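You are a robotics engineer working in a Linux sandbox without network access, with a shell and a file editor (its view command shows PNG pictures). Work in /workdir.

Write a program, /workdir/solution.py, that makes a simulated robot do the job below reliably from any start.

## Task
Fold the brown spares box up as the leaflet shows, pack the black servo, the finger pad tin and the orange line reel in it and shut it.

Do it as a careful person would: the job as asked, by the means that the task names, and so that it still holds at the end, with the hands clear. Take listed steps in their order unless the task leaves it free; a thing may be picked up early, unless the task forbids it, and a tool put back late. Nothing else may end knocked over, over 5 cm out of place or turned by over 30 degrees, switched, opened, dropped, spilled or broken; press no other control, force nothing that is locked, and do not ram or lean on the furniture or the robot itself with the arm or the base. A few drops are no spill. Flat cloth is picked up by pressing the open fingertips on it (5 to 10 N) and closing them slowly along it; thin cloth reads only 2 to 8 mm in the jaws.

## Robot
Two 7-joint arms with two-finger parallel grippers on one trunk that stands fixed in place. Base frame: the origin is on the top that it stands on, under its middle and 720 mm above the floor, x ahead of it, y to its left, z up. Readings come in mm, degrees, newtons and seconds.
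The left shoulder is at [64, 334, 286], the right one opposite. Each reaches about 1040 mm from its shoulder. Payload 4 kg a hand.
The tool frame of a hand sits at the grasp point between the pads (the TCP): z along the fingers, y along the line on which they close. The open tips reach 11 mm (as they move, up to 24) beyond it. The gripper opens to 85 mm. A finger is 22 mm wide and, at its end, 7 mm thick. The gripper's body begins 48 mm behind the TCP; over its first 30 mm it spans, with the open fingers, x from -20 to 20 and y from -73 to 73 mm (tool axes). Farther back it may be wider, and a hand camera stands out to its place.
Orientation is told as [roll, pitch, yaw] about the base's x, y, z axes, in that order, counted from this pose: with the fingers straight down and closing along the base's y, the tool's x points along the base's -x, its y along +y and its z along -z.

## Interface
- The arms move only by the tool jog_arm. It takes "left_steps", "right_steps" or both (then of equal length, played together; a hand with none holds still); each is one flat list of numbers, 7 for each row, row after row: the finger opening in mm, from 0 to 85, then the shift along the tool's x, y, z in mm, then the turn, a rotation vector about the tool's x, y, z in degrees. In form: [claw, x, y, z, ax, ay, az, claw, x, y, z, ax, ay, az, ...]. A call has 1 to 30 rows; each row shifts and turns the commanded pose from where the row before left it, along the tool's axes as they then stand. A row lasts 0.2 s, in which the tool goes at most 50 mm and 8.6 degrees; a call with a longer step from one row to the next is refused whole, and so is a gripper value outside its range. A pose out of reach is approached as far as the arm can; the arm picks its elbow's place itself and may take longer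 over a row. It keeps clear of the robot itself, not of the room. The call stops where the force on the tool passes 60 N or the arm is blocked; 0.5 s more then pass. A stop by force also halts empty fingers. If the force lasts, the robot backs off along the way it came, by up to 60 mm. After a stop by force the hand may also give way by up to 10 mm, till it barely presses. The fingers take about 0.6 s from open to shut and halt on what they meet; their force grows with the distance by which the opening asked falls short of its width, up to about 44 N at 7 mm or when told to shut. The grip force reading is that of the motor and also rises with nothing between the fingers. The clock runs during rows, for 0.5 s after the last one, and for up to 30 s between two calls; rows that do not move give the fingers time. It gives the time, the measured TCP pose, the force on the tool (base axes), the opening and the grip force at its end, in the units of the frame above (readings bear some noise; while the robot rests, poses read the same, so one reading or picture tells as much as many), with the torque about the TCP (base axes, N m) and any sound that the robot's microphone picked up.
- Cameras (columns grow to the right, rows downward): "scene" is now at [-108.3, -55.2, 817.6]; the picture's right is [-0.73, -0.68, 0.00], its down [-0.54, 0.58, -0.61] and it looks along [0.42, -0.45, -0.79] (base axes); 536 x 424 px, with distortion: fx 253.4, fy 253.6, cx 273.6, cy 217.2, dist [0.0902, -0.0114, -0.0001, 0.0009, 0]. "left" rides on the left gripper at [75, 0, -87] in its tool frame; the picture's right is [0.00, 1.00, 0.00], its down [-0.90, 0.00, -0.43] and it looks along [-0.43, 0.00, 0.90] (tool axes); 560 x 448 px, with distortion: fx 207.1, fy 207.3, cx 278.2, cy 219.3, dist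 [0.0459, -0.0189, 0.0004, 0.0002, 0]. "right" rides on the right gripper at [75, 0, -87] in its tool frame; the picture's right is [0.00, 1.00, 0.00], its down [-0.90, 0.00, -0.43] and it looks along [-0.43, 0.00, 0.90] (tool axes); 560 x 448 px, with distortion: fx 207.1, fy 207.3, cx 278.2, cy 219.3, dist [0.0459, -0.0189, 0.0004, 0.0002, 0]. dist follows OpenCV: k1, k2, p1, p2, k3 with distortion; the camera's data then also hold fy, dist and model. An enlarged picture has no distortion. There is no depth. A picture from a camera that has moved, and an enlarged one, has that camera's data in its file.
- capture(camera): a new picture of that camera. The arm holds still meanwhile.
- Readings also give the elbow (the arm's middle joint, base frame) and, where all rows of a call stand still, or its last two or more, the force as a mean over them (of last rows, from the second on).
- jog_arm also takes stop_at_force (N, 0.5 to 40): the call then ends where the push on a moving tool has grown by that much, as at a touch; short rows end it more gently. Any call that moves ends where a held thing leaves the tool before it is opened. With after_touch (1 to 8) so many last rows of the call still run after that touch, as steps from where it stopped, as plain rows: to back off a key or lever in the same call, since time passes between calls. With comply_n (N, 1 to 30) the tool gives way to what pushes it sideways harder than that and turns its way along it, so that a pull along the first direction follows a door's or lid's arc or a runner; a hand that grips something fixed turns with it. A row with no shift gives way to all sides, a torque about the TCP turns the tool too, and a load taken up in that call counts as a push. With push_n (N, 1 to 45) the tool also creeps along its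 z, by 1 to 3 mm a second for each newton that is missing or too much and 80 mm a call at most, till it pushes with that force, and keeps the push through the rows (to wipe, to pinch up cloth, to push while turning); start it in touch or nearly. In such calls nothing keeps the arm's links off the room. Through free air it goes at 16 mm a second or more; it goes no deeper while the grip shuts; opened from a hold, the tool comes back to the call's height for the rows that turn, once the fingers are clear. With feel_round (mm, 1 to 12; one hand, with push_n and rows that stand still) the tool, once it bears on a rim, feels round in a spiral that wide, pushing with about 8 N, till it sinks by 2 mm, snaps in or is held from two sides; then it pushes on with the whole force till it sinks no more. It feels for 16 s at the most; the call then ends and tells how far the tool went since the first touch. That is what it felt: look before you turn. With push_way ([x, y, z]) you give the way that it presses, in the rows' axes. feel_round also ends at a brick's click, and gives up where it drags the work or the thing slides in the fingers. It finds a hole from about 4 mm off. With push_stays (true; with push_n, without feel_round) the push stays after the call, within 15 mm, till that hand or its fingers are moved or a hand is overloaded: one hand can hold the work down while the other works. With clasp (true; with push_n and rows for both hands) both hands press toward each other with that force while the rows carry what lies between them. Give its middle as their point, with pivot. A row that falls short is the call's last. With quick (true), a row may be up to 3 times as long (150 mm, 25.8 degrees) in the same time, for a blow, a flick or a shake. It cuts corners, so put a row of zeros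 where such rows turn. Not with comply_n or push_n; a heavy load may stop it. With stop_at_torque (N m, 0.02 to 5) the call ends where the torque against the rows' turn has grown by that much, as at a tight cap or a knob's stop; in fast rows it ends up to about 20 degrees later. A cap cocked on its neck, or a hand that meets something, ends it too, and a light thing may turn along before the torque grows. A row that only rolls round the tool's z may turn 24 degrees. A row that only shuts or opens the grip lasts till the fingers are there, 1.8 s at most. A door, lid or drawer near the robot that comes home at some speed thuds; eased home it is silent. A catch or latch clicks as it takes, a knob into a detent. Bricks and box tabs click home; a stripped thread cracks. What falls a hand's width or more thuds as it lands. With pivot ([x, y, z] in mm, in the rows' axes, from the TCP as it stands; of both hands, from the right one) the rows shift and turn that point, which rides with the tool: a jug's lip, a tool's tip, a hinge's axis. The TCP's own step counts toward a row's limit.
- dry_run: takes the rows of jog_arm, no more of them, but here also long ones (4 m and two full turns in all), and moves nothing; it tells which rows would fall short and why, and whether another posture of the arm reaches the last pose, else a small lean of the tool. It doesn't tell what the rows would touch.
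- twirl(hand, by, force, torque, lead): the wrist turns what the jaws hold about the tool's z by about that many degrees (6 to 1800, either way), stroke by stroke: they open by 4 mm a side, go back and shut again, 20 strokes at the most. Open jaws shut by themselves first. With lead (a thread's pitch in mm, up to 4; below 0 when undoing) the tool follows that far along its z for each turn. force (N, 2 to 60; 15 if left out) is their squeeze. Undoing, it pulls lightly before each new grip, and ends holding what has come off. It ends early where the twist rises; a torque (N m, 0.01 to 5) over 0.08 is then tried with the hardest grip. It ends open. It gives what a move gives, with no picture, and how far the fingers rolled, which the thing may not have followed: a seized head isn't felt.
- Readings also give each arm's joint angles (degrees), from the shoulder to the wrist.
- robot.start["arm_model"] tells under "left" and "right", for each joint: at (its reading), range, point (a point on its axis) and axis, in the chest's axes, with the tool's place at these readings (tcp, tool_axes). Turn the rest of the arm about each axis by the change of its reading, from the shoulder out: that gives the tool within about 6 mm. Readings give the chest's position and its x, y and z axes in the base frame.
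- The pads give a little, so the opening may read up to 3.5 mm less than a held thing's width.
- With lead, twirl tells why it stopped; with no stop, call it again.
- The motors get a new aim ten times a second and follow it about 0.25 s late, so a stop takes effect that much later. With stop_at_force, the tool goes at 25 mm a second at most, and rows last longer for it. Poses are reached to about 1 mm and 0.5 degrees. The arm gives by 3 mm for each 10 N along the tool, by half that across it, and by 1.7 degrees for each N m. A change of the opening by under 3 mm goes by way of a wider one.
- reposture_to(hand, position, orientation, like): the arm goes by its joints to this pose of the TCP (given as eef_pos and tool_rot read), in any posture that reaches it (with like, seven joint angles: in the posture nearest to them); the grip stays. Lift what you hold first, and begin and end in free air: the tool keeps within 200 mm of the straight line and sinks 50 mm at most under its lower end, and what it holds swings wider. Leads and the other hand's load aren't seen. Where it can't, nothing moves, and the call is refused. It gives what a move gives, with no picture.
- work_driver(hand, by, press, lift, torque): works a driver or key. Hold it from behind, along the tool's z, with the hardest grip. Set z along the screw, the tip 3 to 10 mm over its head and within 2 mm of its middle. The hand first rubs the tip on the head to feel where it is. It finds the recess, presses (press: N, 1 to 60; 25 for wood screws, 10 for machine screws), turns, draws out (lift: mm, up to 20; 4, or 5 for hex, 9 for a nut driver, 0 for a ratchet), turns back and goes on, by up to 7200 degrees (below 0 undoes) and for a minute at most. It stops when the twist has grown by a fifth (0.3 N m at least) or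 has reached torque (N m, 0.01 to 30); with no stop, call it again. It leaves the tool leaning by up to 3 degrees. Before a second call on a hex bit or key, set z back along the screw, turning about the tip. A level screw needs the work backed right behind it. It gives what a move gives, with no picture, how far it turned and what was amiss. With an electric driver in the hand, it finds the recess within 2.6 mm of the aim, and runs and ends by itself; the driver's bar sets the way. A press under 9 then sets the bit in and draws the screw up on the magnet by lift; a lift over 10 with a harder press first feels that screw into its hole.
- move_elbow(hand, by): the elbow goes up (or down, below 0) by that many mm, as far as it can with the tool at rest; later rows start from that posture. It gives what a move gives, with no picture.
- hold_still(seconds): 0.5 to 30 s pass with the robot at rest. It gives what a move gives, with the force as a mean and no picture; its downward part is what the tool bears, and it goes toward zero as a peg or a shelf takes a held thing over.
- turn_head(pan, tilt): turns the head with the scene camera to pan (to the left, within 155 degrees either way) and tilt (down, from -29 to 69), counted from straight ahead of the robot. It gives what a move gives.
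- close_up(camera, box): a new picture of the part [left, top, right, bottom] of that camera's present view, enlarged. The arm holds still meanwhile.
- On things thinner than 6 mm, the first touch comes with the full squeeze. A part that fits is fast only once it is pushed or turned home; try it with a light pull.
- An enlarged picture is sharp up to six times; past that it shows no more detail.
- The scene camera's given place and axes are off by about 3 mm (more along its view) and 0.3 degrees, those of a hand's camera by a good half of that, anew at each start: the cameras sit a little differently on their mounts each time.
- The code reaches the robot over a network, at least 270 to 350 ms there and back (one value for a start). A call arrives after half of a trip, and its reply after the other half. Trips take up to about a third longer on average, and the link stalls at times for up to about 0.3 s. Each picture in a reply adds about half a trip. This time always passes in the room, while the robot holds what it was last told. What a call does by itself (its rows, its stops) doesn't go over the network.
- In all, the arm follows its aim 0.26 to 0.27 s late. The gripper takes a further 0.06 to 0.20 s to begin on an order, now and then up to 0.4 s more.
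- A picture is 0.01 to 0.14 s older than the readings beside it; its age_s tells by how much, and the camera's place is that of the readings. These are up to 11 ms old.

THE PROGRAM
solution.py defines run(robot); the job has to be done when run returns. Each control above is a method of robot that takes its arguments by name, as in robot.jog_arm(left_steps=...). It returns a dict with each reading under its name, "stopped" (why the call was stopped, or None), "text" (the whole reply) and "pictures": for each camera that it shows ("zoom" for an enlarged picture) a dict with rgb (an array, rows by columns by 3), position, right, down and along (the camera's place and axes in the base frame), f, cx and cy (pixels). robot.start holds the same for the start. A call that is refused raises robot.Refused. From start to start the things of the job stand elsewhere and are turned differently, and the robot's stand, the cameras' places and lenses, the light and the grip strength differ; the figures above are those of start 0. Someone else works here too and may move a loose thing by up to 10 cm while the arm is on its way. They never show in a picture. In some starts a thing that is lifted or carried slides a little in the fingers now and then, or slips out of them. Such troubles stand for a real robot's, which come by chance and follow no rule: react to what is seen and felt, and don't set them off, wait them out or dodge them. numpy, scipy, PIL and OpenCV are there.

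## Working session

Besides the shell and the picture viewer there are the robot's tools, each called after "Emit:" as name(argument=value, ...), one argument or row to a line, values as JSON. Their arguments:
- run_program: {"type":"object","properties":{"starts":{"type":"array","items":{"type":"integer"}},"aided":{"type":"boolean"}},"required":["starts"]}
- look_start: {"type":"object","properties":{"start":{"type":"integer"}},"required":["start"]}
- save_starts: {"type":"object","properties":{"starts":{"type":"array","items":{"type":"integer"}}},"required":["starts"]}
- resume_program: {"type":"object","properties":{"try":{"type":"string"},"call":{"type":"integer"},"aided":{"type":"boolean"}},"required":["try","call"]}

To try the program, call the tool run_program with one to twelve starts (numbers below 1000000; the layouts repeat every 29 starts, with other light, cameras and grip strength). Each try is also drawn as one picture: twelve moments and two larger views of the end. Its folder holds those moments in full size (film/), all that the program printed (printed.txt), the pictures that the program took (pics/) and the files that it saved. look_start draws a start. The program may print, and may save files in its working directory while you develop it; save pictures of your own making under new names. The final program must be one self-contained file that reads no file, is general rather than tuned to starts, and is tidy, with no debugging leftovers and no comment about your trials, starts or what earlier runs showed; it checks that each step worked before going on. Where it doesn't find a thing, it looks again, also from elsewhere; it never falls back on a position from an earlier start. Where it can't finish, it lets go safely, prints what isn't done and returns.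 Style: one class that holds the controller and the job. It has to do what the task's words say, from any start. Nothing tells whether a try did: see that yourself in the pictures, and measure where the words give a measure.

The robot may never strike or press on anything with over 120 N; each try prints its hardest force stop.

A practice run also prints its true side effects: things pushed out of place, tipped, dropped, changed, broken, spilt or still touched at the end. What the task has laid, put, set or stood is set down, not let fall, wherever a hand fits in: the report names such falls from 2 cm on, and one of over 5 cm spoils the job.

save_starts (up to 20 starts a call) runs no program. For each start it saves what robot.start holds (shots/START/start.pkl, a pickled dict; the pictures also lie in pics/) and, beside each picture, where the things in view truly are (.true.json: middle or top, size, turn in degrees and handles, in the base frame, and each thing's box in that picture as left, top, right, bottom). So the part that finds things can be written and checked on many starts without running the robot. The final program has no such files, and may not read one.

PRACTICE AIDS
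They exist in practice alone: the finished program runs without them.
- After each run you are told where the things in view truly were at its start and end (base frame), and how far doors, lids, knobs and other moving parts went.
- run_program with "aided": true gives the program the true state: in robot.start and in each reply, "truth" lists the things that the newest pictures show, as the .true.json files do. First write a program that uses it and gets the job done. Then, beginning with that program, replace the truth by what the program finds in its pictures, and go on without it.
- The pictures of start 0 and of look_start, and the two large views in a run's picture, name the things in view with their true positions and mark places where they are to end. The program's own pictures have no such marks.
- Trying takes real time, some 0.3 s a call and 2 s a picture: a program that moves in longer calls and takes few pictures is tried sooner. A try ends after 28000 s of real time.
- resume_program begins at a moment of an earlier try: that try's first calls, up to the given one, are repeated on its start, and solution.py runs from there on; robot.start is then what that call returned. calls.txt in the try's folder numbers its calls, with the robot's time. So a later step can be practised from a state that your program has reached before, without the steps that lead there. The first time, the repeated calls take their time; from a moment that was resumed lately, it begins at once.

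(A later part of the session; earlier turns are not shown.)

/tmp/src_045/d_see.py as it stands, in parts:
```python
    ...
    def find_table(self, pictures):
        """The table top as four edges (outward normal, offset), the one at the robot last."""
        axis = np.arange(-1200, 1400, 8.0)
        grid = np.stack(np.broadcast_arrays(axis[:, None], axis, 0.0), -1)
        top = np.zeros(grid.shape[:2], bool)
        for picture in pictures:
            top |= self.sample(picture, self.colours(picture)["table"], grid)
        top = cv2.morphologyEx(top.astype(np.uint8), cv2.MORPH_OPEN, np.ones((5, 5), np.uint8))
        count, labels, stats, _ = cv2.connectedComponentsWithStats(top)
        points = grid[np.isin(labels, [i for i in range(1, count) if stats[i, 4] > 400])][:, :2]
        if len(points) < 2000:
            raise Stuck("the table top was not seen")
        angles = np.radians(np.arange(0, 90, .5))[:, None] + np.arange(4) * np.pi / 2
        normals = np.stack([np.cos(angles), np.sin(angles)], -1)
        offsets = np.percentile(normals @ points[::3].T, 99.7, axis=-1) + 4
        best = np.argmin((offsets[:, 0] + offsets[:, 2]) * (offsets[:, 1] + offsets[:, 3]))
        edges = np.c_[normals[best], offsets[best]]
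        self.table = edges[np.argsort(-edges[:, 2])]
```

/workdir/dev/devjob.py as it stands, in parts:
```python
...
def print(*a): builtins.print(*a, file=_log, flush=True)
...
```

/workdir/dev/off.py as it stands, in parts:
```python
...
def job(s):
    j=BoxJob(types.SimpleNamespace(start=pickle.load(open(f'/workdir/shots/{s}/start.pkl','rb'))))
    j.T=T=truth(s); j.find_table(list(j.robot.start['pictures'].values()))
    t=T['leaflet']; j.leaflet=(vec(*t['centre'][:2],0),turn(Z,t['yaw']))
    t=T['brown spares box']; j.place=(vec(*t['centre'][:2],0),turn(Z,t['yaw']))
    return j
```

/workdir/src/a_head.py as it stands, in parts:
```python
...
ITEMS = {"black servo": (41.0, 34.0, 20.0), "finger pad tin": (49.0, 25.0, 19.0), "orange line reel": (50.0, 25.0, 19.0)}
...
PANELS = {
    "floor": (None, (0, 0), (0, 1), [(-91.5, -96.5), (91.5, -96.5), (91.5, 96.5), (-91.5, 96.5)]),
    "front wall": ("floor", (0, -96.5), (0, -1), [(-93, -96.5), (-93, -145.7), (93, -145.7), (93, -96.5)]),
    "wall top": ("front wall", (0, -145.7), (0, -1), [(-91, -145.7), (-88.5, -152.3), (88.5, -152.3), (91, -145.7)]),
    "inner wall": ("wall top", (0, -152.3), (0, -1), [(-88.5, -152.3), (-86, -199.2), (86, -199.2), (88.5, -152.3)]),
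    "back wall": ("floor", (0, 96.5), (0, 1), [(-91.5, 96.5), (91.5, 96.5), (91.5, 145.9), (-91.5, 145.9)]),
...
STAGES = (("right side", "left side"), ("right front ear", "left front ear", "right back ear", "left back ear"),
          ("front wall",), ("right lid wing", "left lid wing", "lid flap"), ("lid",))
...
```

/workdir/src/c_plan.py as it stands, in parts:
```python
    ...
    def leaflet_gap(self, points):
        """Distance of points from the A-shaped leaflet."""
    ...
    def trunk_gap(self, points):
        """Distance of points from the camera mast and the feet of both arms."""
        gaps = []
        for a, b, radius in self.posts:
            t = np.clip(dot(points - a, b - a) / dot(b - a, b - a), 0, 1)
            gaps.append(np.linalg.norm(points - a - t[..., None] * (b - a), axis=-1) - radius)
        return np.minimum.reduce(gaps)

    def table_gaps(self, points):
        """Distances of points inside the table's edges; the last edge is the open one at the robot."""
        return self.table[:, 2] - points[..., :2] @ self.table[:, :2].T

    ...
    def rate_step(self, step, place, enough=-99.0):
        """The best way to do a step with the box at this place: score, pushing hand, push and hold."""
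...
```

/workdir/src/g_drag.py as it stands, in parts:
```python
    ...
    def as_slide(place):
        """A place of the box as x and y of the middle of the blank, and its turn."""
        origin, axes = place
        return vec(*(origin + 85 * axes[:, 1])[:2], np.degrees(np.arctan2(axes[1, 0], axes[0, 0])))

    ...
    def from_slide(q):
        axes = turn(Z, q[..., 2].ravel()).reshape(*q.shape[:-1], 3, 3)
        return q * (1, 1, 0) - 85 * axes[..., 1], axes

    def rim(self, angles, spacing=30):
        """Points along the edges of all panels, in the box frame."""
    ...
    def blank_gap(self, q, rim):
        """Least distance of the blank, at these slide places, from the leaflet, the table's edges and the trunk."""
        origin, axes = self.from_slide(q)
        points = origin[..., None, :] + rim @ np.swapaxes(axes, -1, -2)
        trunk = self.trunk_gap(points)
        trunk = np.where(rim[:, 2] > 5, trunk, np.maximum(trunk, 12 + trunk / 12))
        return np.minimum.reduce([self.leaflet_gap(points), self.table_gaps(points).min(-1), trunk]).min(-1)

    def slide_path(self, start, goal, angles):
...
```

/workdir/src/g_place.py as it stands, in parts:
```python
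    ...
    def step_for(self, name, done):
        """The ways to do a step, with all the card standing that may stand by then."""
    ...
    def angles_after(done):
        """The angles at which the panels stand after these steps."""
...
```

```bash
cd /workdir; cat dev/devjob.py dev/mk.sh dev/fake.py dev/off.py dev/e13.py dev/e14.py dev/maps.py; cat /tmp/p.py /tmp/f.py
```

```text
import builtins, time, pickle, traceback, os
np.set_printoptions(precision=1, suppress=True, linewidth=220)
_log = open('log.txt', 'w')
def print(*a): builtins.print(*a, file=_log, flush=True)
SHORT = lambda n: ''.join(w[0] for w in n.split()).upper() if ' ' in n else n


class Dev(BoxJob):
    def __init__(self, robot):
        self.T = {}; self.ncall = 0
        if 'STATE' in globals():
            import base64
            self.__dict__.update(pickle.loads(base64.b64decode(STATE))); self.robot = robot; self.reply = robot.start
            self.aim = {h: Aim(*x) for h, x in self.aim.items()}; self.cache = {}
        else:
            BoxJob.__init__(self, robot)
        self.upd(robot.start)

    def upd(self, r):
        new = {t['name'].replace('brown spares box', '').strip() or 'box': t for t in r.get('truth', []) or []}
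        self.T.update(new)
        if 'box' in new:
            b = new['box']; o = vec(*b['centre'][:2], 0); yaw = b['yaw']; t = new.get('lid flap')
            if t and abs(self.T['lid']['now']) < 3 and abs(self.T['back wall']['now']) < 3:
                d = vec(*t['pivot']) - o; yaw += wrap(np.degrees(np.arctan2(d[1], d[0])) - 90 - yaw)
            self.tp = o, turn(Z, yaw)

    def call(self, name, **a):
        before = self.reply
        with open('states.pkl', 'ab') as f:
            pickle.dump((self.ncall, {k: ({h: tuple(x) for h, x in v.items()} if k == 'aim' else {a: b for a, b in v.items() if a != 'masks'} | {'rgb': np.zeros((424, 536, 0))} if k == 'scene' else v) for k, v in self.__dict__.items() if k not in ('robot', 'reply', 'cache')}), f)
        r = getattr(self.robot, name)(**a)
        if name in ('jog_arm', 'move_elbow'):
            keep = lambda d: {k: v for k, v in d.items() if k not in ('pictures', 'truth', 'arm_model')}
            with open('calls.pkl', 'ab') as f: pickle.dump((name, a, keep(before), keep(r)), f)
        if 'left_eef_pos' in r: self.reply = r
        self.upd(r); self.ncall += 1
        if r.get('stopped'): print('STOP', name, r['stopped'][:90])
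        if name == 'move_elbow': print('elbow', a['hand'], round(a['by']), before[a['hand'] + '_joint angles'][2], r[a['hand'] + '_joint angles'][2])
        return r

    def true_place(self):
        return self.tp if hasattr(self, 'tp') else (vec(*self.T['box']['centre'][:2], 0), turn(Z, self.T['box']['yaw']))

    def find_box(self):
        self.call('capture', camera='scene')
        was = self.as_slide(self.place) if self.place else None
        self.place = self.true_place()
        print(self.ncall, 'box', self.reply['time'], self.as_slide(self.place), 'expected', was)

    def truths(self):
        t = self.T['leaflet']; self.leaflet = (vec(*t['centre'][:2], 0), turn(Z, t['yaw']))
        self.place = self.true_place()
        for n in ITEMS:
            if n in self.T: self.items[n] = (vec(*self.T[n]['centre'][:2], self.T[n]['foot_top_z'][0]), self.T[n]['yaw'])

    def ang(self):
        now = {k: round(v['now']) for k, v in self.T.items() if 'now' in v}; was = getattr(self, 'was', {})
        ch = {k: v for k, v in now.items() if abs(v - was.get(k, 0)) > (1 if 'lid' not in k else 0)}; self.was = {**was, **ch}
        return ' '.join(f"{SHORT(k)}{v}" for k, v in ch.items())

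    def note(self, tag, *hands):
        o, B = self.place; to, tB = self.true_place()
        s = f"{self.reply['time']:.0f} {tag}:"
        for h in hands[:getattr(self, 'nh', 2)]:
            p, R = self.pose(h); tip = p + self.reach(np.clip(self.reply[h + '_gripper_width'], 0, 85)) * R[:, 2]
            s += f" {h[0]} tip{(tip - o) @ B} e{np.round((p - self.aim[h].p) @ B).astype(int)} F{np.round(self.force(h) @ B).astype(int)}"
            if self.aim[h].width: s += f" w{self.reply[h + '_gripper_width']}/{self.reply[h + '_grip_force']}"
        snd = [l for l in self.reply['text'].split('\n') if 'sound' in l.lower() or 'click' in l.lower() or 'thud' in l.lower()]
        print(self.ncall, s, '|', self.ang(), *(['| box', np.round((to - o) @ B)[:2], round(np.degrees(np.arcsin((B.T @ tB)[1, 0])), 1), self.T['box']['tilt'] or ''] if np.linalg.norm(to - o) > 2.5 or abs((B.T @ tB)[1, 0]) > .02 or self.T['box']['tilt'] else []), *snd)

    def snap(self, pt=(0, 0, 20), half=55):
        d = self.scene; o, B = self.place
        u, v, _ = self.project(d, o + B @ vec(*pt))
        self.call('close_up', camera='scene', box=[int(max(0, u - half)), int(max(0, v - half * .8)), int(min(535, u + half)), int(min(423, v + half * .8))])

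    def look_at(self, p):
        d = p - vec(0, 0, 815)
        self.call('turn_head', pan=float(np.degrees(np.arctan2(d[1], d[0]))), tilt=float(min(68, np.degrees(np.arctan2(-d[2], np.hypot(*d[:2]) + 100)))))
        self.scene = self.call('capture', camera='scene')['pictures']['scene']

    def rate_step(self, step, place, enough=-99.0):
        r = BoxJob.rate_step(self, step, place, enough)
        if enough == -99 and r[1]:
            R = step['push']['R'][r[2], 0]; H = step['hold']['R'][r[3], 0]
            print('  plan', round(r[0]), r[1], 'push x', R[:, 0], 'z', R[:, 2], step['push']['p'][r[2], 0], 'hold', step['hold']['spot'][r[3]], 'x', H[:, 0], 'z', H[:, 2])
        return r

    def route(self, hand, start, goal, other):
        w = BoxJob.route(self, hand, start, goal, other)
        if getattr(self, 'verbose', 0): print('   route', hand, self.polar(hand, start), '->', self.polar(hand, goal), goal.p, w and len(w), round(float(self.air_gap(hand, *goal[:3], other))))
        return w
#!/bin/bash
# mk.sh eN [run call] : build experiment (with the state saved after that call of that run)
cd /workdir; cat src/*.py dev/devjob.py dev/$1.py > solution.py
if [ -n "$2" ]; then python - $2 $3 >> solution.py <<'P'
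import sys,glob,pickle,base64
f=open(glob.glob(f'/workdir/runs/{sys.argv[1]}*')[0]+'/states.pkl','rb')
while 1:
    n,s=pickle.load(f)
    if n==int(sys.argv[2]): break
print('STATE =',repr(base64.b64encode(pickle.dumps(s))))
P
fi
python -m py_compile solution.py
"""kinematic fake robot for dry tests: python dev/fake.py START"""
import sys,pickle,json,os,copy,numpy as np
sys.path.insert(0,'/workdir/dev')
from maps import truth
from scipy.spatial.transform import Rotation as Rot
DOWN=np.diag([-1.,1,-1])
class Fake:
    class Refused(Exception): pass
    def __init__(s,n):
        s.start=pickle.load(open(f'/workdir/shots/{n}/start.pkl','rb')); s.start['truth']=list(truth(n).values()); s.r=dict(s.start); s.r.pop('truth'); s.job=None
    def jog_arm(s,**a):
        s.r=dict(s.r)
        for h in ('left','right'):
            if h+'_steps' in a:
                rows=np.array(a[h+'_steps']).reshape(-1,7); assert len(rows)<=30
                p=np.array(s.r[h+'_eef_pos'],float); R=Rot.from_euler('xyz',s.r[h+'_tool_rot'],degrees=True).as_matrix()@DOWN
                for r in rows:
                    assert np.linalg.norm(r[1:4])<=50 and np.linalg.norm(r[4:])<=8.6 and 0<=r[0]<=85,r
                    p=p+R@r[1:4]; R=R@Rot.from_rotvec(np.radians(r[4:])).as_matrix()
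                s.r[h+'_eef_pos']=list(p); s.r[h+'_tool_rot']=list(Rot.from_matrix(R@DOWN).as_euler('xyz',degrees=True)); s.r[h+'_gripper_width']=r[0]
        s.r['time']+=.9+.2*len(rows); return s.r
    def __getattr__(s,n): return lambda **a:s.r
if __name__=='__main__':
    os.chdir('/tmp'); g={}; exec(open('/workdir/solution.py').read(),g)
    D=g['Dev']; D.find_box=lambda s:g['print']('box',s.reply['time'],s.as_slide(s.place)); D.raise_elbows=lambda s:None
    F=Fake(int(sys.argv[1]))
    if 'STATE' in g:
        import base64; st=pickle.loads(base64.b64decode(g['STATE']))
        for h,(p,R,*_) in st['aim'].items():
            for d in (F.r,F.start): d[h+'_eef_pos']=list(p); d[h+'_tool_rot']=list(Rot.from_matrix(R@DOWN).as_euler('xyz',degrees=True))
        if len(sys.argv)>2: x,y,a=eval(sys.argv[2]); st['place']=(np.array([x,y,0.]),Rot.from_euler('z',a,degrees=True).as_matrix()); g['STATE']=base64.b64encode(pickle.dumps(st))
    import time; t=time.time(); g['run'](F); print(open('log.txt').read()[-6000:],time.time()-t)
import sys,pickle,json,time,types
sys.path.insert(0,'/workdir/dev')
import glob
src=''.join(open(f).read() for f in sorted(glob.glob('/workdir/src/*.py')))
exec(src)
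from maps import truth
np.set_printoptions(precision=1,suppress=True,linewidth=200)
def job(s):
    j=BoxJob(types.SimpleNamespace(start=pickle.load(open(f'/workdir/shots/{s}/start.pkl','rb'))))
    j.T=T=truth(s); j.find_table(list(j.robot.start['pictures'].values()))
    t=T['leaflet']; j.leaflet=(vec(*t['centre'][:2],0),turn(Z,t['yaw']))
    t=T['brown spares box']; j.place=(vec(*t['centre'][:2],0),turn(Z,t['yaw']))
    return j
def run(robot):
    j = Dev(robot); j.nh = 1
    real = 'Fake' not in str(type(robot))
    try:
        j.angles.update({'left side': 90, 'right side': 90})
        if real: j.place = j.true_place()
        for n in ('right front ear', 'left front ear', 'right back ear', 'left back ear'): j.angles[n] = -41
        j.slide_to(j.as_slide((vec(365, -85, 0), turn(Z, 48))))
        for n in ('right front ear', 'left front ear', 'right back ear', 'left back ear'):
            j.sweep_ear(n)
        j.find_box()
        j.roll_front(); j.find_box()
        j.angles.update({'right front ear': 90, 'left front ear': 90})
        for n, s in zip(ITEMS, ((0, 45, 3), (-46, -12, 3), (46, -12, 3))):
            j.carry(n, np.array([j.place[0] + j.place[1] @ s]), vec(0))
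            print(j.ncall, n, j.reply['time'], (vec(*j.T[n]['centre']) - j.place[0]) @ j.place[1])
        j.items = {}
        j.slide_to(vec(380, -160, 45))
        for n, most in (('right lid wing', 178), ('left lid wing', 178), ('lid flap', 110)):
            j.fold_flap(n, most); j.find_box()
        j.angles.update({'lid flap': 58})
        j.slide_to(vec(340, -40, 15))
        j.look_at(j.place[0]); j.snap((0, 100, 20), 90)
        if not real: j.shut_lid()
    except Exception:
        print(traceback.format_exc())
def poke(j, pt, force):
    o, B = j.place; best = (-99,)
    for h in HANDS:
        for hd in (90, -90):
            for lx in (-20, 0, 20):
                R = B @ j.tool_turn(hd, vec(lx, 0)); p = o + B @ vec(*pt) + j.tip_offset(R)
                balls, ease = j.arm_shape(h, p, R); s = min(ease, j.room_gap(h, balls), 30) - abs(lx) / 2
                if s > best[0]: best = (s, h, p, R)
    s, h, p, R = best
    j.bring({h: Aim(p + 50 * Z, R)})
    for f in force:
        j.must_move({h: j.press(h, Aim(p, R), f) if f == force[0] else [j.loaded(h, Aim(p, R), f * Z)]}); j.note(f'poke {f}', h)
    j.must_move({h: [Aim(p + 50 * Z, R, 0, 20)]}); j.note('off', h)


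def run(robot):
    j = Dev(robot); j.nh = 2
    real = 'Fake' not in str(type(robot))
    try:
        poke(j, (0, -93, 52), (8, 16, 26))
        j.shut_lid()
        j.call('hold_still', seconds=10); j.note('later')
        j.look_at(j.place[0]); j.snap((0, 0, 20), 60); j.note('end')
    except Exception:
        print(traceback.format_exc())
import cv2,json,numpy as np,sys
sys.path.insert(0,'dev'); from ortho import *
half=[(0,-199.2),(86,-199.2),(88.5,-152),(93,-146),(93,-96),(94.5,-93),(94.5,-153),(128,-153),(138.5,-133),(138.5,-93),(140.7,-93),(140.7,93),(138.5,93),(138.5,130),(128,149.5),(94.5,149.5),(88,152),(115,168),(129,197),(129,307),(88,323),(83,330),(72,371),(0,371)]
OUT=np.array(half+[(-x,y) for x,y in half[::-1]])
def truth(s):
    T={}
    for c in ('scene','left','right'):
        for t in json.load(open(f'/workdir/shots/{s}/pics/000_{c}.true.json'))['things']: T[t['name']]=t
    return T
def R2(a): a=np.radians(a); return np.array([[np.cos(a),-np.sin(a)],[np.sin(a),np.cos(a)]])
if __name__=='__main__':
    ims=[];S=.26
    for s in eval(sys.argv[1]):
        xs=np.arange(900,-400,-1/S);ys=np.arange(750,-1000,-1/S)
        P=np.stack(np.broadcast_arrays(xs[:,None],ys[None,:],0.),-1)
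        out=np.zeros(P.shape[:2]+(3,),np.uint8)
        for c in ('left','right','scene'):
            d=load(f'shots/{s}/pics/000_{c}.png');u,v=proj(d,P)
            ok=(u>1)&(v>1)&(u<d['bgr'].shape[1]-2)&(v<d['bgr'].shape[0]-2)&((P-d['position'])@np.array(d['along'])>.45*np.linalg.norm(P-d['position'],axis=-1))
            if c!='scene': ok&=v<240
            im=cv2.remap(d['bgr'],u.astype('f4'),v.astype('f4'),cv2.INTER_LINEAR)
            g=(out[...,1]>out[...,2]*1.15)
            ok&=~g if c=='scene' else ok
            out[ok]=im[ok]
        px=lambda p:np.int32(np.stack([(750-p[...,1])*S,(900-p[...,0])*S],-1))
        T=truth(s)
        b=T['brown spares box'];cv2.polylines(out,[px(OUT@R2(b['yaw']).T+b['centre'][:2])],1,(0,200,255))
        if 'leaflet' in T:
            b=T['leaflet'];cv2.polylines(out,[px(np.array([(1,1),(1,-1),(-1,-1),(-1,1)])*(210,96)@R2(b['yaw']).T+b['centre'][:2])],1,(255,0,255))
        for n,t in T.items():
            if 'box' not in n and n!='leaflet': cv2.circle(out,tuple(px(np.array(t['centre']))),7,(0,0,255) if t['centre'][2]<50 else (255,255,0))
        for y in (334,-334):
            for r in (46,245,700): cv2.circle(out,tuple(px(np.array([64,y]))),int(r*S),(255,255,255))
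        cv2.circle(out,tuple(px(np.array([0,0]))),int(46*S),(255,255,255))
        cv2.putText(out,str(s),(4,20),0,.7,(0,255,255),2);ims.append(out)
    while len(ims)%4: ims.append(ims[0]*0)
    cv2.imwrite('/tmp/a.png',np.vstack([np.hstack(ims[i:i+4]) for i in range(0,len(ims),4)]))
import sys,time; sys.path.insert(0,'/workdir/dev')
import os; os.environ['OMP_NUM_THREADS']='1'; os.environ['OPENBLAS_NUM_THREADS']='1'
from off import *
SH=lambda n: ''.join(w[0] for w in n.split()).upper()
for s in eval(sys.argv[1]):
    j=job(s); t=time.time(); out=f"{s}: {j.as_slide(j.place).round().astype(int)}"
    q,done=j.as_slide(j.place),[]
    try:
        while j.next_steps(done):
            q,path,names=j.find_place(q,done); least=j.steps_at(q,done,min(8,min(j.scores[(n,not done+names[:k],*q.round(1))] for k,n in enumerate(names))))[1]; done+=names
            out+=f" > {q.round().astype(int).tolist()}{','.join(map(SH,names))}({least:.0f})".replace(', ',',')
    except Exception as e: out+=f" FAIL {e!r}"
    print(out,f"{time.time()-t:.0f}s",flush=True)
import sys,time; sys.path.insert(0,'/workdir/dev')
import os; os.environ['OMP_NUM_THREADS']='1'; os.environ['OPENBLAS_NUM_THREADS']='1'
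from off import *
SH=lambda n: ''.join(w[0] for w in n.split()).upper()
s=int(sys.argv[1]); j=job(s); ALL=[n for st in STAGES for n in st]; now=j.as_slide(j.place)
q=j.candidates(now,ALL[:2]); res={}
print(s,len(q),'cands')
for n in (eval(sys.argv[2]) if len(sys.argv)>2 else ALL):
    st=j.step_for(n,['x']); sc=np.array([j.rate_step(st,j.from_slide(x),-10.)[0] for x in q]); res[n]=sc
    k=np.argsort(-sc)[:3]; print(SH(n),[(sc>t).sum() for t in (0,8,16)],[(q[i].astype(int).tolist(),round(sc[i])) for i in k],flush=True)
pickle.dump((q,res),open(f'/tmp/f{s}.pkl','wb'))
im=np.full((700,600,3),255,np.uint8); P=lambda p:(int(300-(p[1]+200)*.4),int(500-p[0]*.4))
for nx,ny,d in j.table: c=np.array([nx,ny])*d; t=np.array([-ny,nx])*2000; cv2.line(im,P(c-t),P(c+t),(0,150,0),1)
o,A=j.leaflet; cv2.polylines(im,[np.array([P(o+A@(a*210,b*96,0)) for a,b in ((1,1),(1,-1),(-1,-1),(-1,1))])],True,(0,0,0),2)
for a,b,r in j.posts: cv2.circle(im,P(a),int(r*.4),(100,100,100),1)
for nme,v in PANELS.items(): cv2.polylines(im,[np.array([P(j.place[0]+j.place[1]@(x,y,0)) for x,y in v[3]])],True,(0,100,200),1)
for x in q: cv2.line(im,P(x),P(x[:2]+14*np.array([-np.sin(np.radians(x[2])),np.cos(np.radians(x[2]))])),(200,0,0),1)
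cv2.imwrite(f'/tmp/f{s}.png',im)
```

```bash
cd /workdir; python dev/maps.py "[0,10,25,4,6,7,11,12]"; python - <<'E'
import sys; sys.path.insert(0,'/workdir/dev')
from off import *
for s in range(29):
    j=job(s); print(s, j.as_slide(j.place).round(), 'leaf', j.leaflet[0][:2].round(), round(j.T['leaflet']['yaw']), 'table', [(round(np.degrees(np.arctan2(e[1],e[0]))),round(e[2])) for e in j.table], [n for n in j.T if 'box' not in n and n not in ITEMS and n!='leaflet'])
E
```

```text
0 [ 192. -374.   76.] leaf [ 529. -107.] -44 table [(-46, 1108), (44, 454), (-136, 258), (134, 115)] []
1 [157. 167.  17.] leaf [523. 153.] -92 table [(90, 796), (0, 649), (-89, 607), (-180, 48)] []
2 [232. 205.  -5.] leaf [515. 276.] -86 table [(90, 812), (0, 652), (-90, 500), (180, 52)] []
3 [240. 282.  -5.] leaf [490. 226.] -90 table [(90, 910), (0, 652), (-90, 500), (180, 52)] []
4 [ 286. -344.   18.] leaf [422. -25.] -34 table [(-46, 1093), (44, 448), (-136, 256), (134, 187)] []
5 [211. 143. -17.] leaf [498. 222.] -95 table [(90, 899), (0, 652), (-90, 500), (180, 52)] []
6 [ 182. -236.   71.] leaf [325.  44.] -43 table [(-44, 996), (46, 450), (136, 274), (-135, 270)] []
7 [ 264. -325.   40.] leaf [448. -14.] -51 table [(-44, 1101), (46, 451), (-135, 243), (136, 167)] []
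8 [255. 232.   4.] leaf [517. 153.] -87 table [(90, 751), (0, 651), (-89, 552), (-180, 51)] []
9 [150. 232.   4.] leaf [506. 189.] -93 table [(90, 892), (0, 652), (-90, 500), (180, 52)] []
10 [ 228. -340.   56.] leaf [479. -60.] -50 table [(-44, 1106), (46, 447), (-134, 250), (136, 117)] []
11 [ 150. -142.   29.] leaf [397.  43.] -41 table [(-44, 998), (46, 443), (136, 308), (-135, 273)] []
12 [ 130. -191.   75.] leaf [433.  35.] -43 table [(-45, 994), (45, 451), (-135, 242), (135, 191)] []
13 [220. 220. -19.] leaf [509. 190.] -90 table [(90, 908), (0, 652), (-90, 492), (180, 52)] []
14 [ 274. -327.   15.] leaf [423. -12.] -54 table [(-45, 1107), (45, 451), (-135, 247), (135, 157)] []
15 [ 159. -178.   78.] leaf [425.  27.] -45 table [(-46, 998), (44, 454), (134, 393), (-136, 236)] []
16 [213. 191.  -9.] leaf [510.  97.] -86 table [(90, 796), (0, 652), (-90, 604), (180, 52)] []
17 [234. 370.  17.] leaf [530. 357.] -88 table [(90, 1004), (0, 652), (-90, 396), (180, 44)] []
18 [ 260. -263.   22.] leaf [488. -65.] -46 table [(-44, 1116), (46, 450), (-135, 276), (136, 159)] []
19 [ 223. -386.   77.] leaf [ 534. -159.] -54 table [(-45, 1096), (45, 454), (-135, 242), (135, 61)] []
20 [187. 193.  14.] leaf [525. 105.] -92 table [(90, 804), (0, 652), (-90, 596), (180, 44)] []
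21 [165. 222.  10.] leaf [468. 263.] -83 table [(90, 948), (0, 652), (-90, 452), (180, 44)] []
22 [ 226. -329.   64.] leaf [ 569. -141.] -48 table [(-46, 1104), (44, 463), (134, 297), (-136, 236)] ['tape roll']
23 [222. 185. -18.] leaf [521.  86.] -95 table [(90, 796), (0, 652), (-90, 601), (180, 52)] []
24 [ 160. -188.   59.] leaf [356.  37.] -44 table [(-45, 1005), (45, 451), (-135, 247), (135, 191)] []
25 [ 55. -89.  -1.] leaf [ 422. -210.] -89 table [(-90, 852), (0, 612), (90, 516), (180, 84)] ['tape roll']
26 [ 237. -270.   54.] leaf [470. -71.] -45 table [(-45, 1011), (45, 457), (-135, 247), (135, 177)] []
27 [ 193. -375.   76.] leaf [440. -32.] -45 table [(-45, 1096), (45, 457), (-135, 242), (135, 120)] []
28 [ 205. -236.   51.] leaf [411. -31.] -49 table [(-45, 994), (45, 451), (135, 349), (-135, 247)] []
```

View /tmp/a.png

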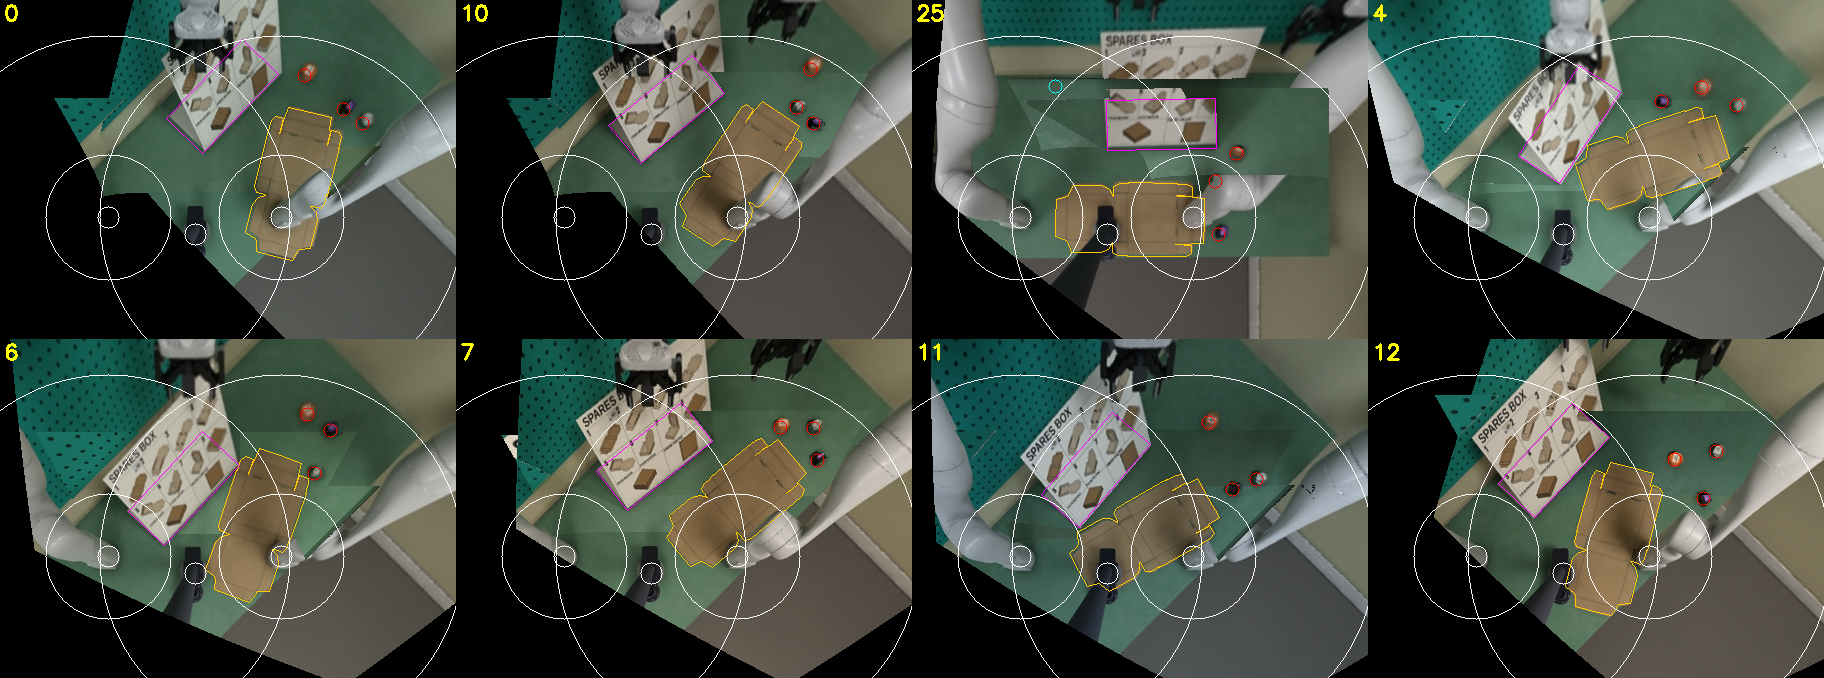

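```bash
cd /workdir; python - <<'E'
import cv2,numpy as np
ims=[cv2.imread(f'shots/{s}/pics/000_scene.png') for s in (17,25,6,22,15,21)]
cv2.imwrite('/tmp/a.png',np.vstack([np.hstack(ims[:3]),np.hstack(ims[3:])]))
E
```

```text
(no output)
```

View /tmp/a.png

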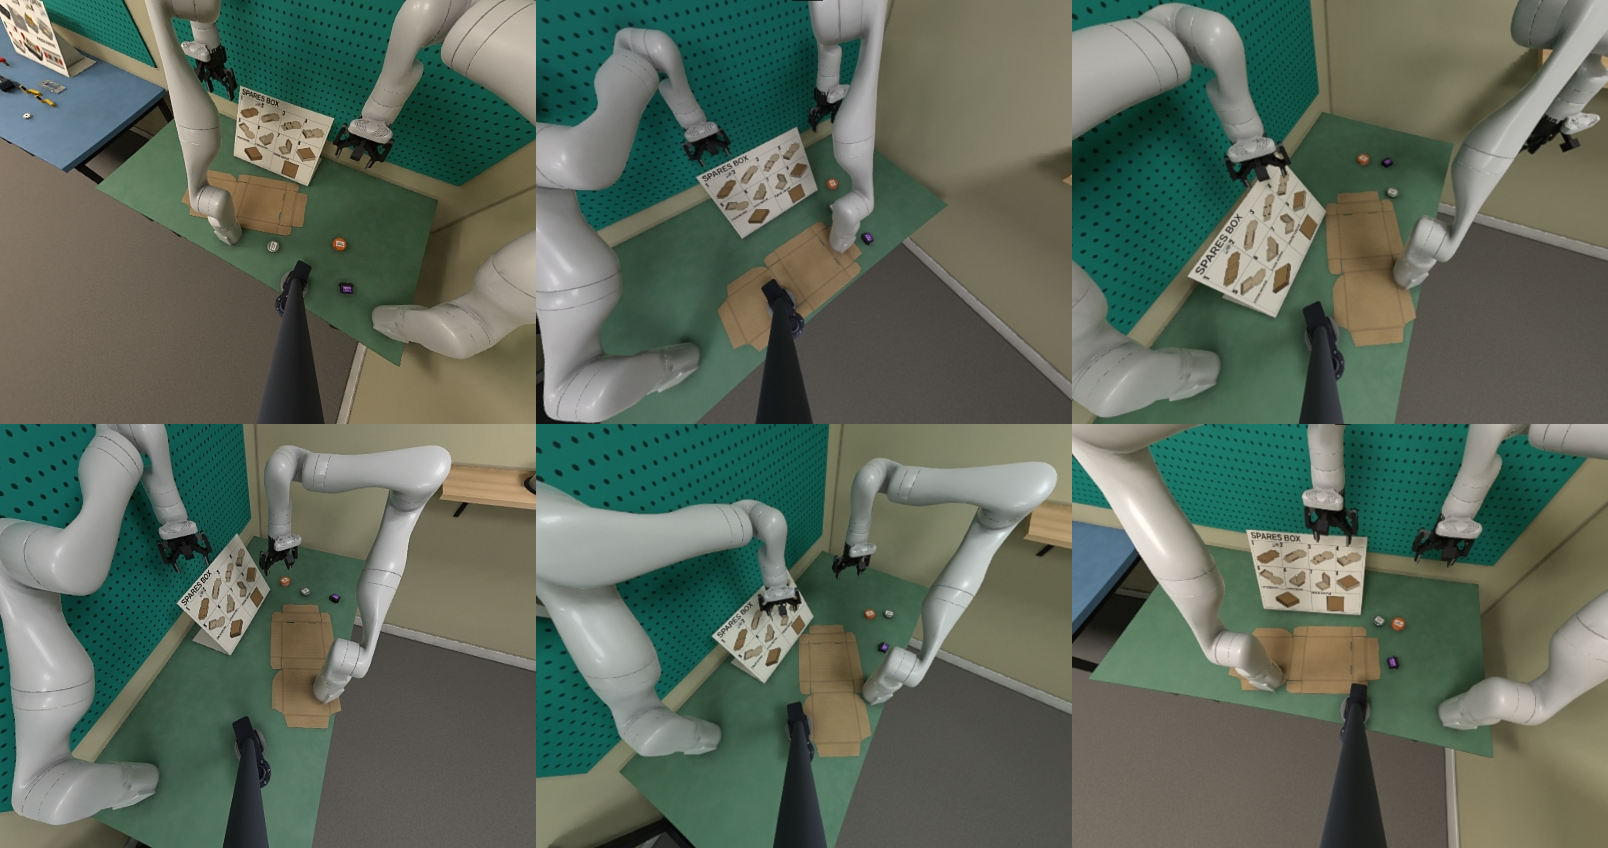

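```bash
cd /workdir; python - <<'E'
import re
p='src/d_see.py'; s=open(p).read()
s=s.replace('''        self.table = edges[np.argsort(-edges[:, 2])]
''','''        front = np.argmin(edges[:, 2] + 3 * (edges[:, 2] + np.roll(edges[:, 2], 2)))
        self.table = np.roll(edges, 3 - front, 0)
''').replace("the one at the robot last","the long one at the robot last")
open(p,'w').write(s)
p='src/g_drag.py'; s=open(p).read()
s=s.replace('''        trunk = self.trunk_gap(points)
        trunk = np.where(rim[:, 2] > 5, trunk, np.maximum(trunk, 12 + trunk / 12))
        return np.minimum.reduce([self.leaflet_gap(points), self.table_gaps(points).min(-1), trunk]).min(-1)
''','''        trunk = np.where(rim[:, 2] > 5, self.trunk_gap(points) + 8, 99)
        edges = (self.table_gaps(points) + (0, 0, 0, 45)).min(-1)
        return np.minimum.reduce([self.leaflet_gap(points), edges, trunk]).min(-1)
''')
open(p,'w').write(s)
E
cat > /tmp/f.py <<'E'
import sys,time; sys.path.insert(0,'/workdir/dev')
import os; os.environ['OMP_NUM_THREADS']='1'; os.environ['OPENBLAS_NUM_THREADS']='1'
from off import *
SH=lambda n: ''.join(w[0] for w in n.split()).upper()
for s in eval(sys.argv[1]):
    j=job(s); ALL=[n for st in STAGES for n in st]; now=j.as_slide(j.place)
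    rng=np.random.default_rng(0); Q=rng.uniform((50,-620,-180),(620,500,180),(60000,3))
    Q=Q[np.maximum(*(np.linalg.norm(Q[:, :2] - x[:2], axis=1) for x in j.shoulder.values())) < 900]
    res={}; print('start',s,now)
    for n in (eval(sys.argv[2]) if len(sys.argv)>2 else ALL):
        k=ALL.index(n); rim=np.r_[j.rim(j.angles_after(ALL[:k]),60),j.rim(j.angles_after(ALL[:k+1]),60)] if n!='lid' else j.rim(j.angles_after(ALL[:k]),60)
        ok=np.concatenate([j.blank_gap(Q[i:i+2000],rim) for i in range(0,len(Q),2000)])>15
        q=Q[ok][:500]
        st=j.step_for(n,['x']); sc=np.array([j.rate_step(st,j.from_slide(x),0.)[0] for x in q]); res[n]=q,sc
        k=np.argsort(-sc)[:3]; print(SH(n),ok.sum(),[(sc>t).sum() for t in (0,8,16)],[(q[i].astype(int).tolist(),round(sc[i])) for i in k],flush=True)
    ims=[]
    for n,(q,sc) in res.items():
        im=np.full((330,420,3),255,np.uint8); P=lambda p:(int(210-(p[1]+150)*.33),int(270-p[0]*.33))
        for nx,ny,d in j.table: c=np.array([nx,ny])*d; t=np.array([-ny,nx])*2000; cv2.line(im,P(c-t),P(c+t),(0,150,0),1)
        o,A=j.leaflet; cv2.polylines(im,[np.array([P(o+A@(a*210,b*96,0)) for a,b in ((1,1),(1,-1),(-1,-1),(-1,1))])],True,(0,0,0),2)
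        for a,b,r in j.posts: cv2.circle(im,P(a),int(r*.33),(100,100,100),1)
        for nme,v in PANELS.items(): cv2.polylines(im,[np.array([P(j.place[0]+j.place[1]@(x,y,0)) for x,y in v[3]])],True,(150,200,240),1)
        for i in np.argsort(sc):
            x=q[i]; c=(210,210,210) if sc[i]<0 else (0,0,220) if sc[i]<8 else (220,0,0)
            cv2.circle(im,P(x),1,c,-1); cv2.line(im,P(x),P(x[:2]+22*np.array([-np.sin(np.radians(x[2])),np.cos(np.radians(x[2]))])),c,1)
        cv2.putText(im,f'{s} {SH(n)}',(4,20),0,.6,(0,0,0),1); ims.append(im)
    while len(ims)%4: ims.append(ims[0]*0+255)
    cv2.imwrite(f'/tmp/f{s}.png',np.vstack([np.hstack(ims[i:i+4]) for i in range(0,len(ims),4)]))
E
(python /tmp/f.py "[0]" > /tmp/o1 &  python /tmp/f.py "[25]" > /tmp/o2; wait); cat /tmp/o1 /tmp/o2
```

```text
start 0 [ 191.5 -374.4   76. ]
RS 1411 [np.int64(303), np.int64(231), np.int64(0)] [([496, -445, -121], 15), ([189, -363, 45], 15), ([329, -497, -145], 15)]
LS 1233 [np.int64(349), np.int64(264), np.int64(149)] [([264, -398, 52], 24), ([329, -336, 35], 24), ([224, -390, 50], 24)]
RFE 1364 [np.int64(154), np.int64(116), np.int64(74)] [([258, -298, 29], 34), ([256, -303, 30], 34), ([259, -269, 34], 34)]
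LFE 1536 [np.int64(317), np.int64(283), np.int64(247)] [([259, -239, 52], 33), ([239, -279, 53], 33), ([278, -325, 69], 33)]
RBE 1652 [np.int64(328), np.int64(305), np.int64(268)] [([432, -399, -131], 34), ([417, -381, -124], 34), ([408, -395, -126], 34)]
LBE 1785 [np.int64(224), np.int64(175), np.int64(127)] [([333, -381, -159], 34), ([326, -378, -156], 34), ([319, -376, -157], 34)]
FW 1923 [np.int64(323), np.int64(279), np.int64(222)] [([349, -325, 40], 26), ([354, -345, 54], 26), ([323, -317, 41], 26)]
RLW 2262 [np.int64(230), np.int64(161), np.int64(81)] [([286, -276, -121], 20), ([283, -257, -134], 20), ([295, -254, -135], 20)]
LLW 2153 [np.int64(241), np.int64(186), np.int64(78)] [([541, -426, 58], 24), ([182, -241, -139], 24), ([255, -267, 19], 21)]
LF 2180 [np.int64(296), np.int64(281), np.int64(246)] [([283, -257, -134], 31), ([320, -285, -139], 31), ([295, -254, -135], 31)]
L 2429 [np.int64(101), np.int64(55), np.int64(12)] [([415, -331, -119], 22), ([320, -285, -139], 20), ([326, -293, -125], 19)]
start 25 [ 55.5 -89.   -1. ]
RS 2071 [np.int64(144), np.int64(68), np.int64(3)] [([212, 246, 60], 16), ([192, 259, 60], 16), ([228, 249, 75], 16)]
LS 1597 [np.int64(259), np.int64(115), np.int64(17)] [([223, 125, 147], 24), ([184, -433, 45], 20), ([173, -445, 40], 20)]
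RFE 1573 [np.int64(121), np.int64(89), np.int64(64)] [([220, 223, 68], 34), ([209, 217, 75], 34), ([229, 116, 98], 34)]
LFE 1699 [np.int64(195), np.int64(146), np.int64(104)] [([154, 117, 148], 33), ([211, 66, 146], 33), ([137, 84, 148], 33)]
RBE 1823 [np.int64(147), np.int64(103), np.int64(78)] [([255, 230, -43], 34), ([322, 193, -37], 34), ([327, 230, -50], 34)]
LBE 1969 [np.int64(205), np.int64(165), np.int64(124)] [([279, 171, 82], 31), ([286, 202, 76], 30), ([294, 191, -101], 29)]
FW 2025 [np.int64(209), np.int64(144), np.int64(73)] [([186, 41, 120], 26), ([189, 67, 114], 25), ([183, 64, 118], 25)]
RLW 2491 [np.int64(201), np.int64(123), np.int64(48)] [([269, 135, -28], 20), ([248, 122, -29], 20), ([244, 187, -46], 20)]
LLW 2117 [np.int64(219), np.int64(149), np.int64(44)] [([347, 138, 105], 24), ([168, -45, -31], 23), ([229, 300, 173], 23)]
LF 1888 [np.int64(271), np.int64(231), np.int64(171)] [([397, 166, 90], 31), ([262, 142, -44], 31), ([270, 122, -42], 31)]
L 2186 [np.int64(6), np.int64(2), np.int64(1)] [([109, 164, -84], 20), ([114, 175, -93], 9), ([210, -62, -3], 7)]
```

```bash
cd /workdir; python -c "
import cv2,numpy as np
cv2.imwrite('/tmp/a.png',np.vstack([cv2.imread('/tmp/f0.png'),cv2.imread('/tmp/f25.png')]))"
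```

```text
(no output)
```

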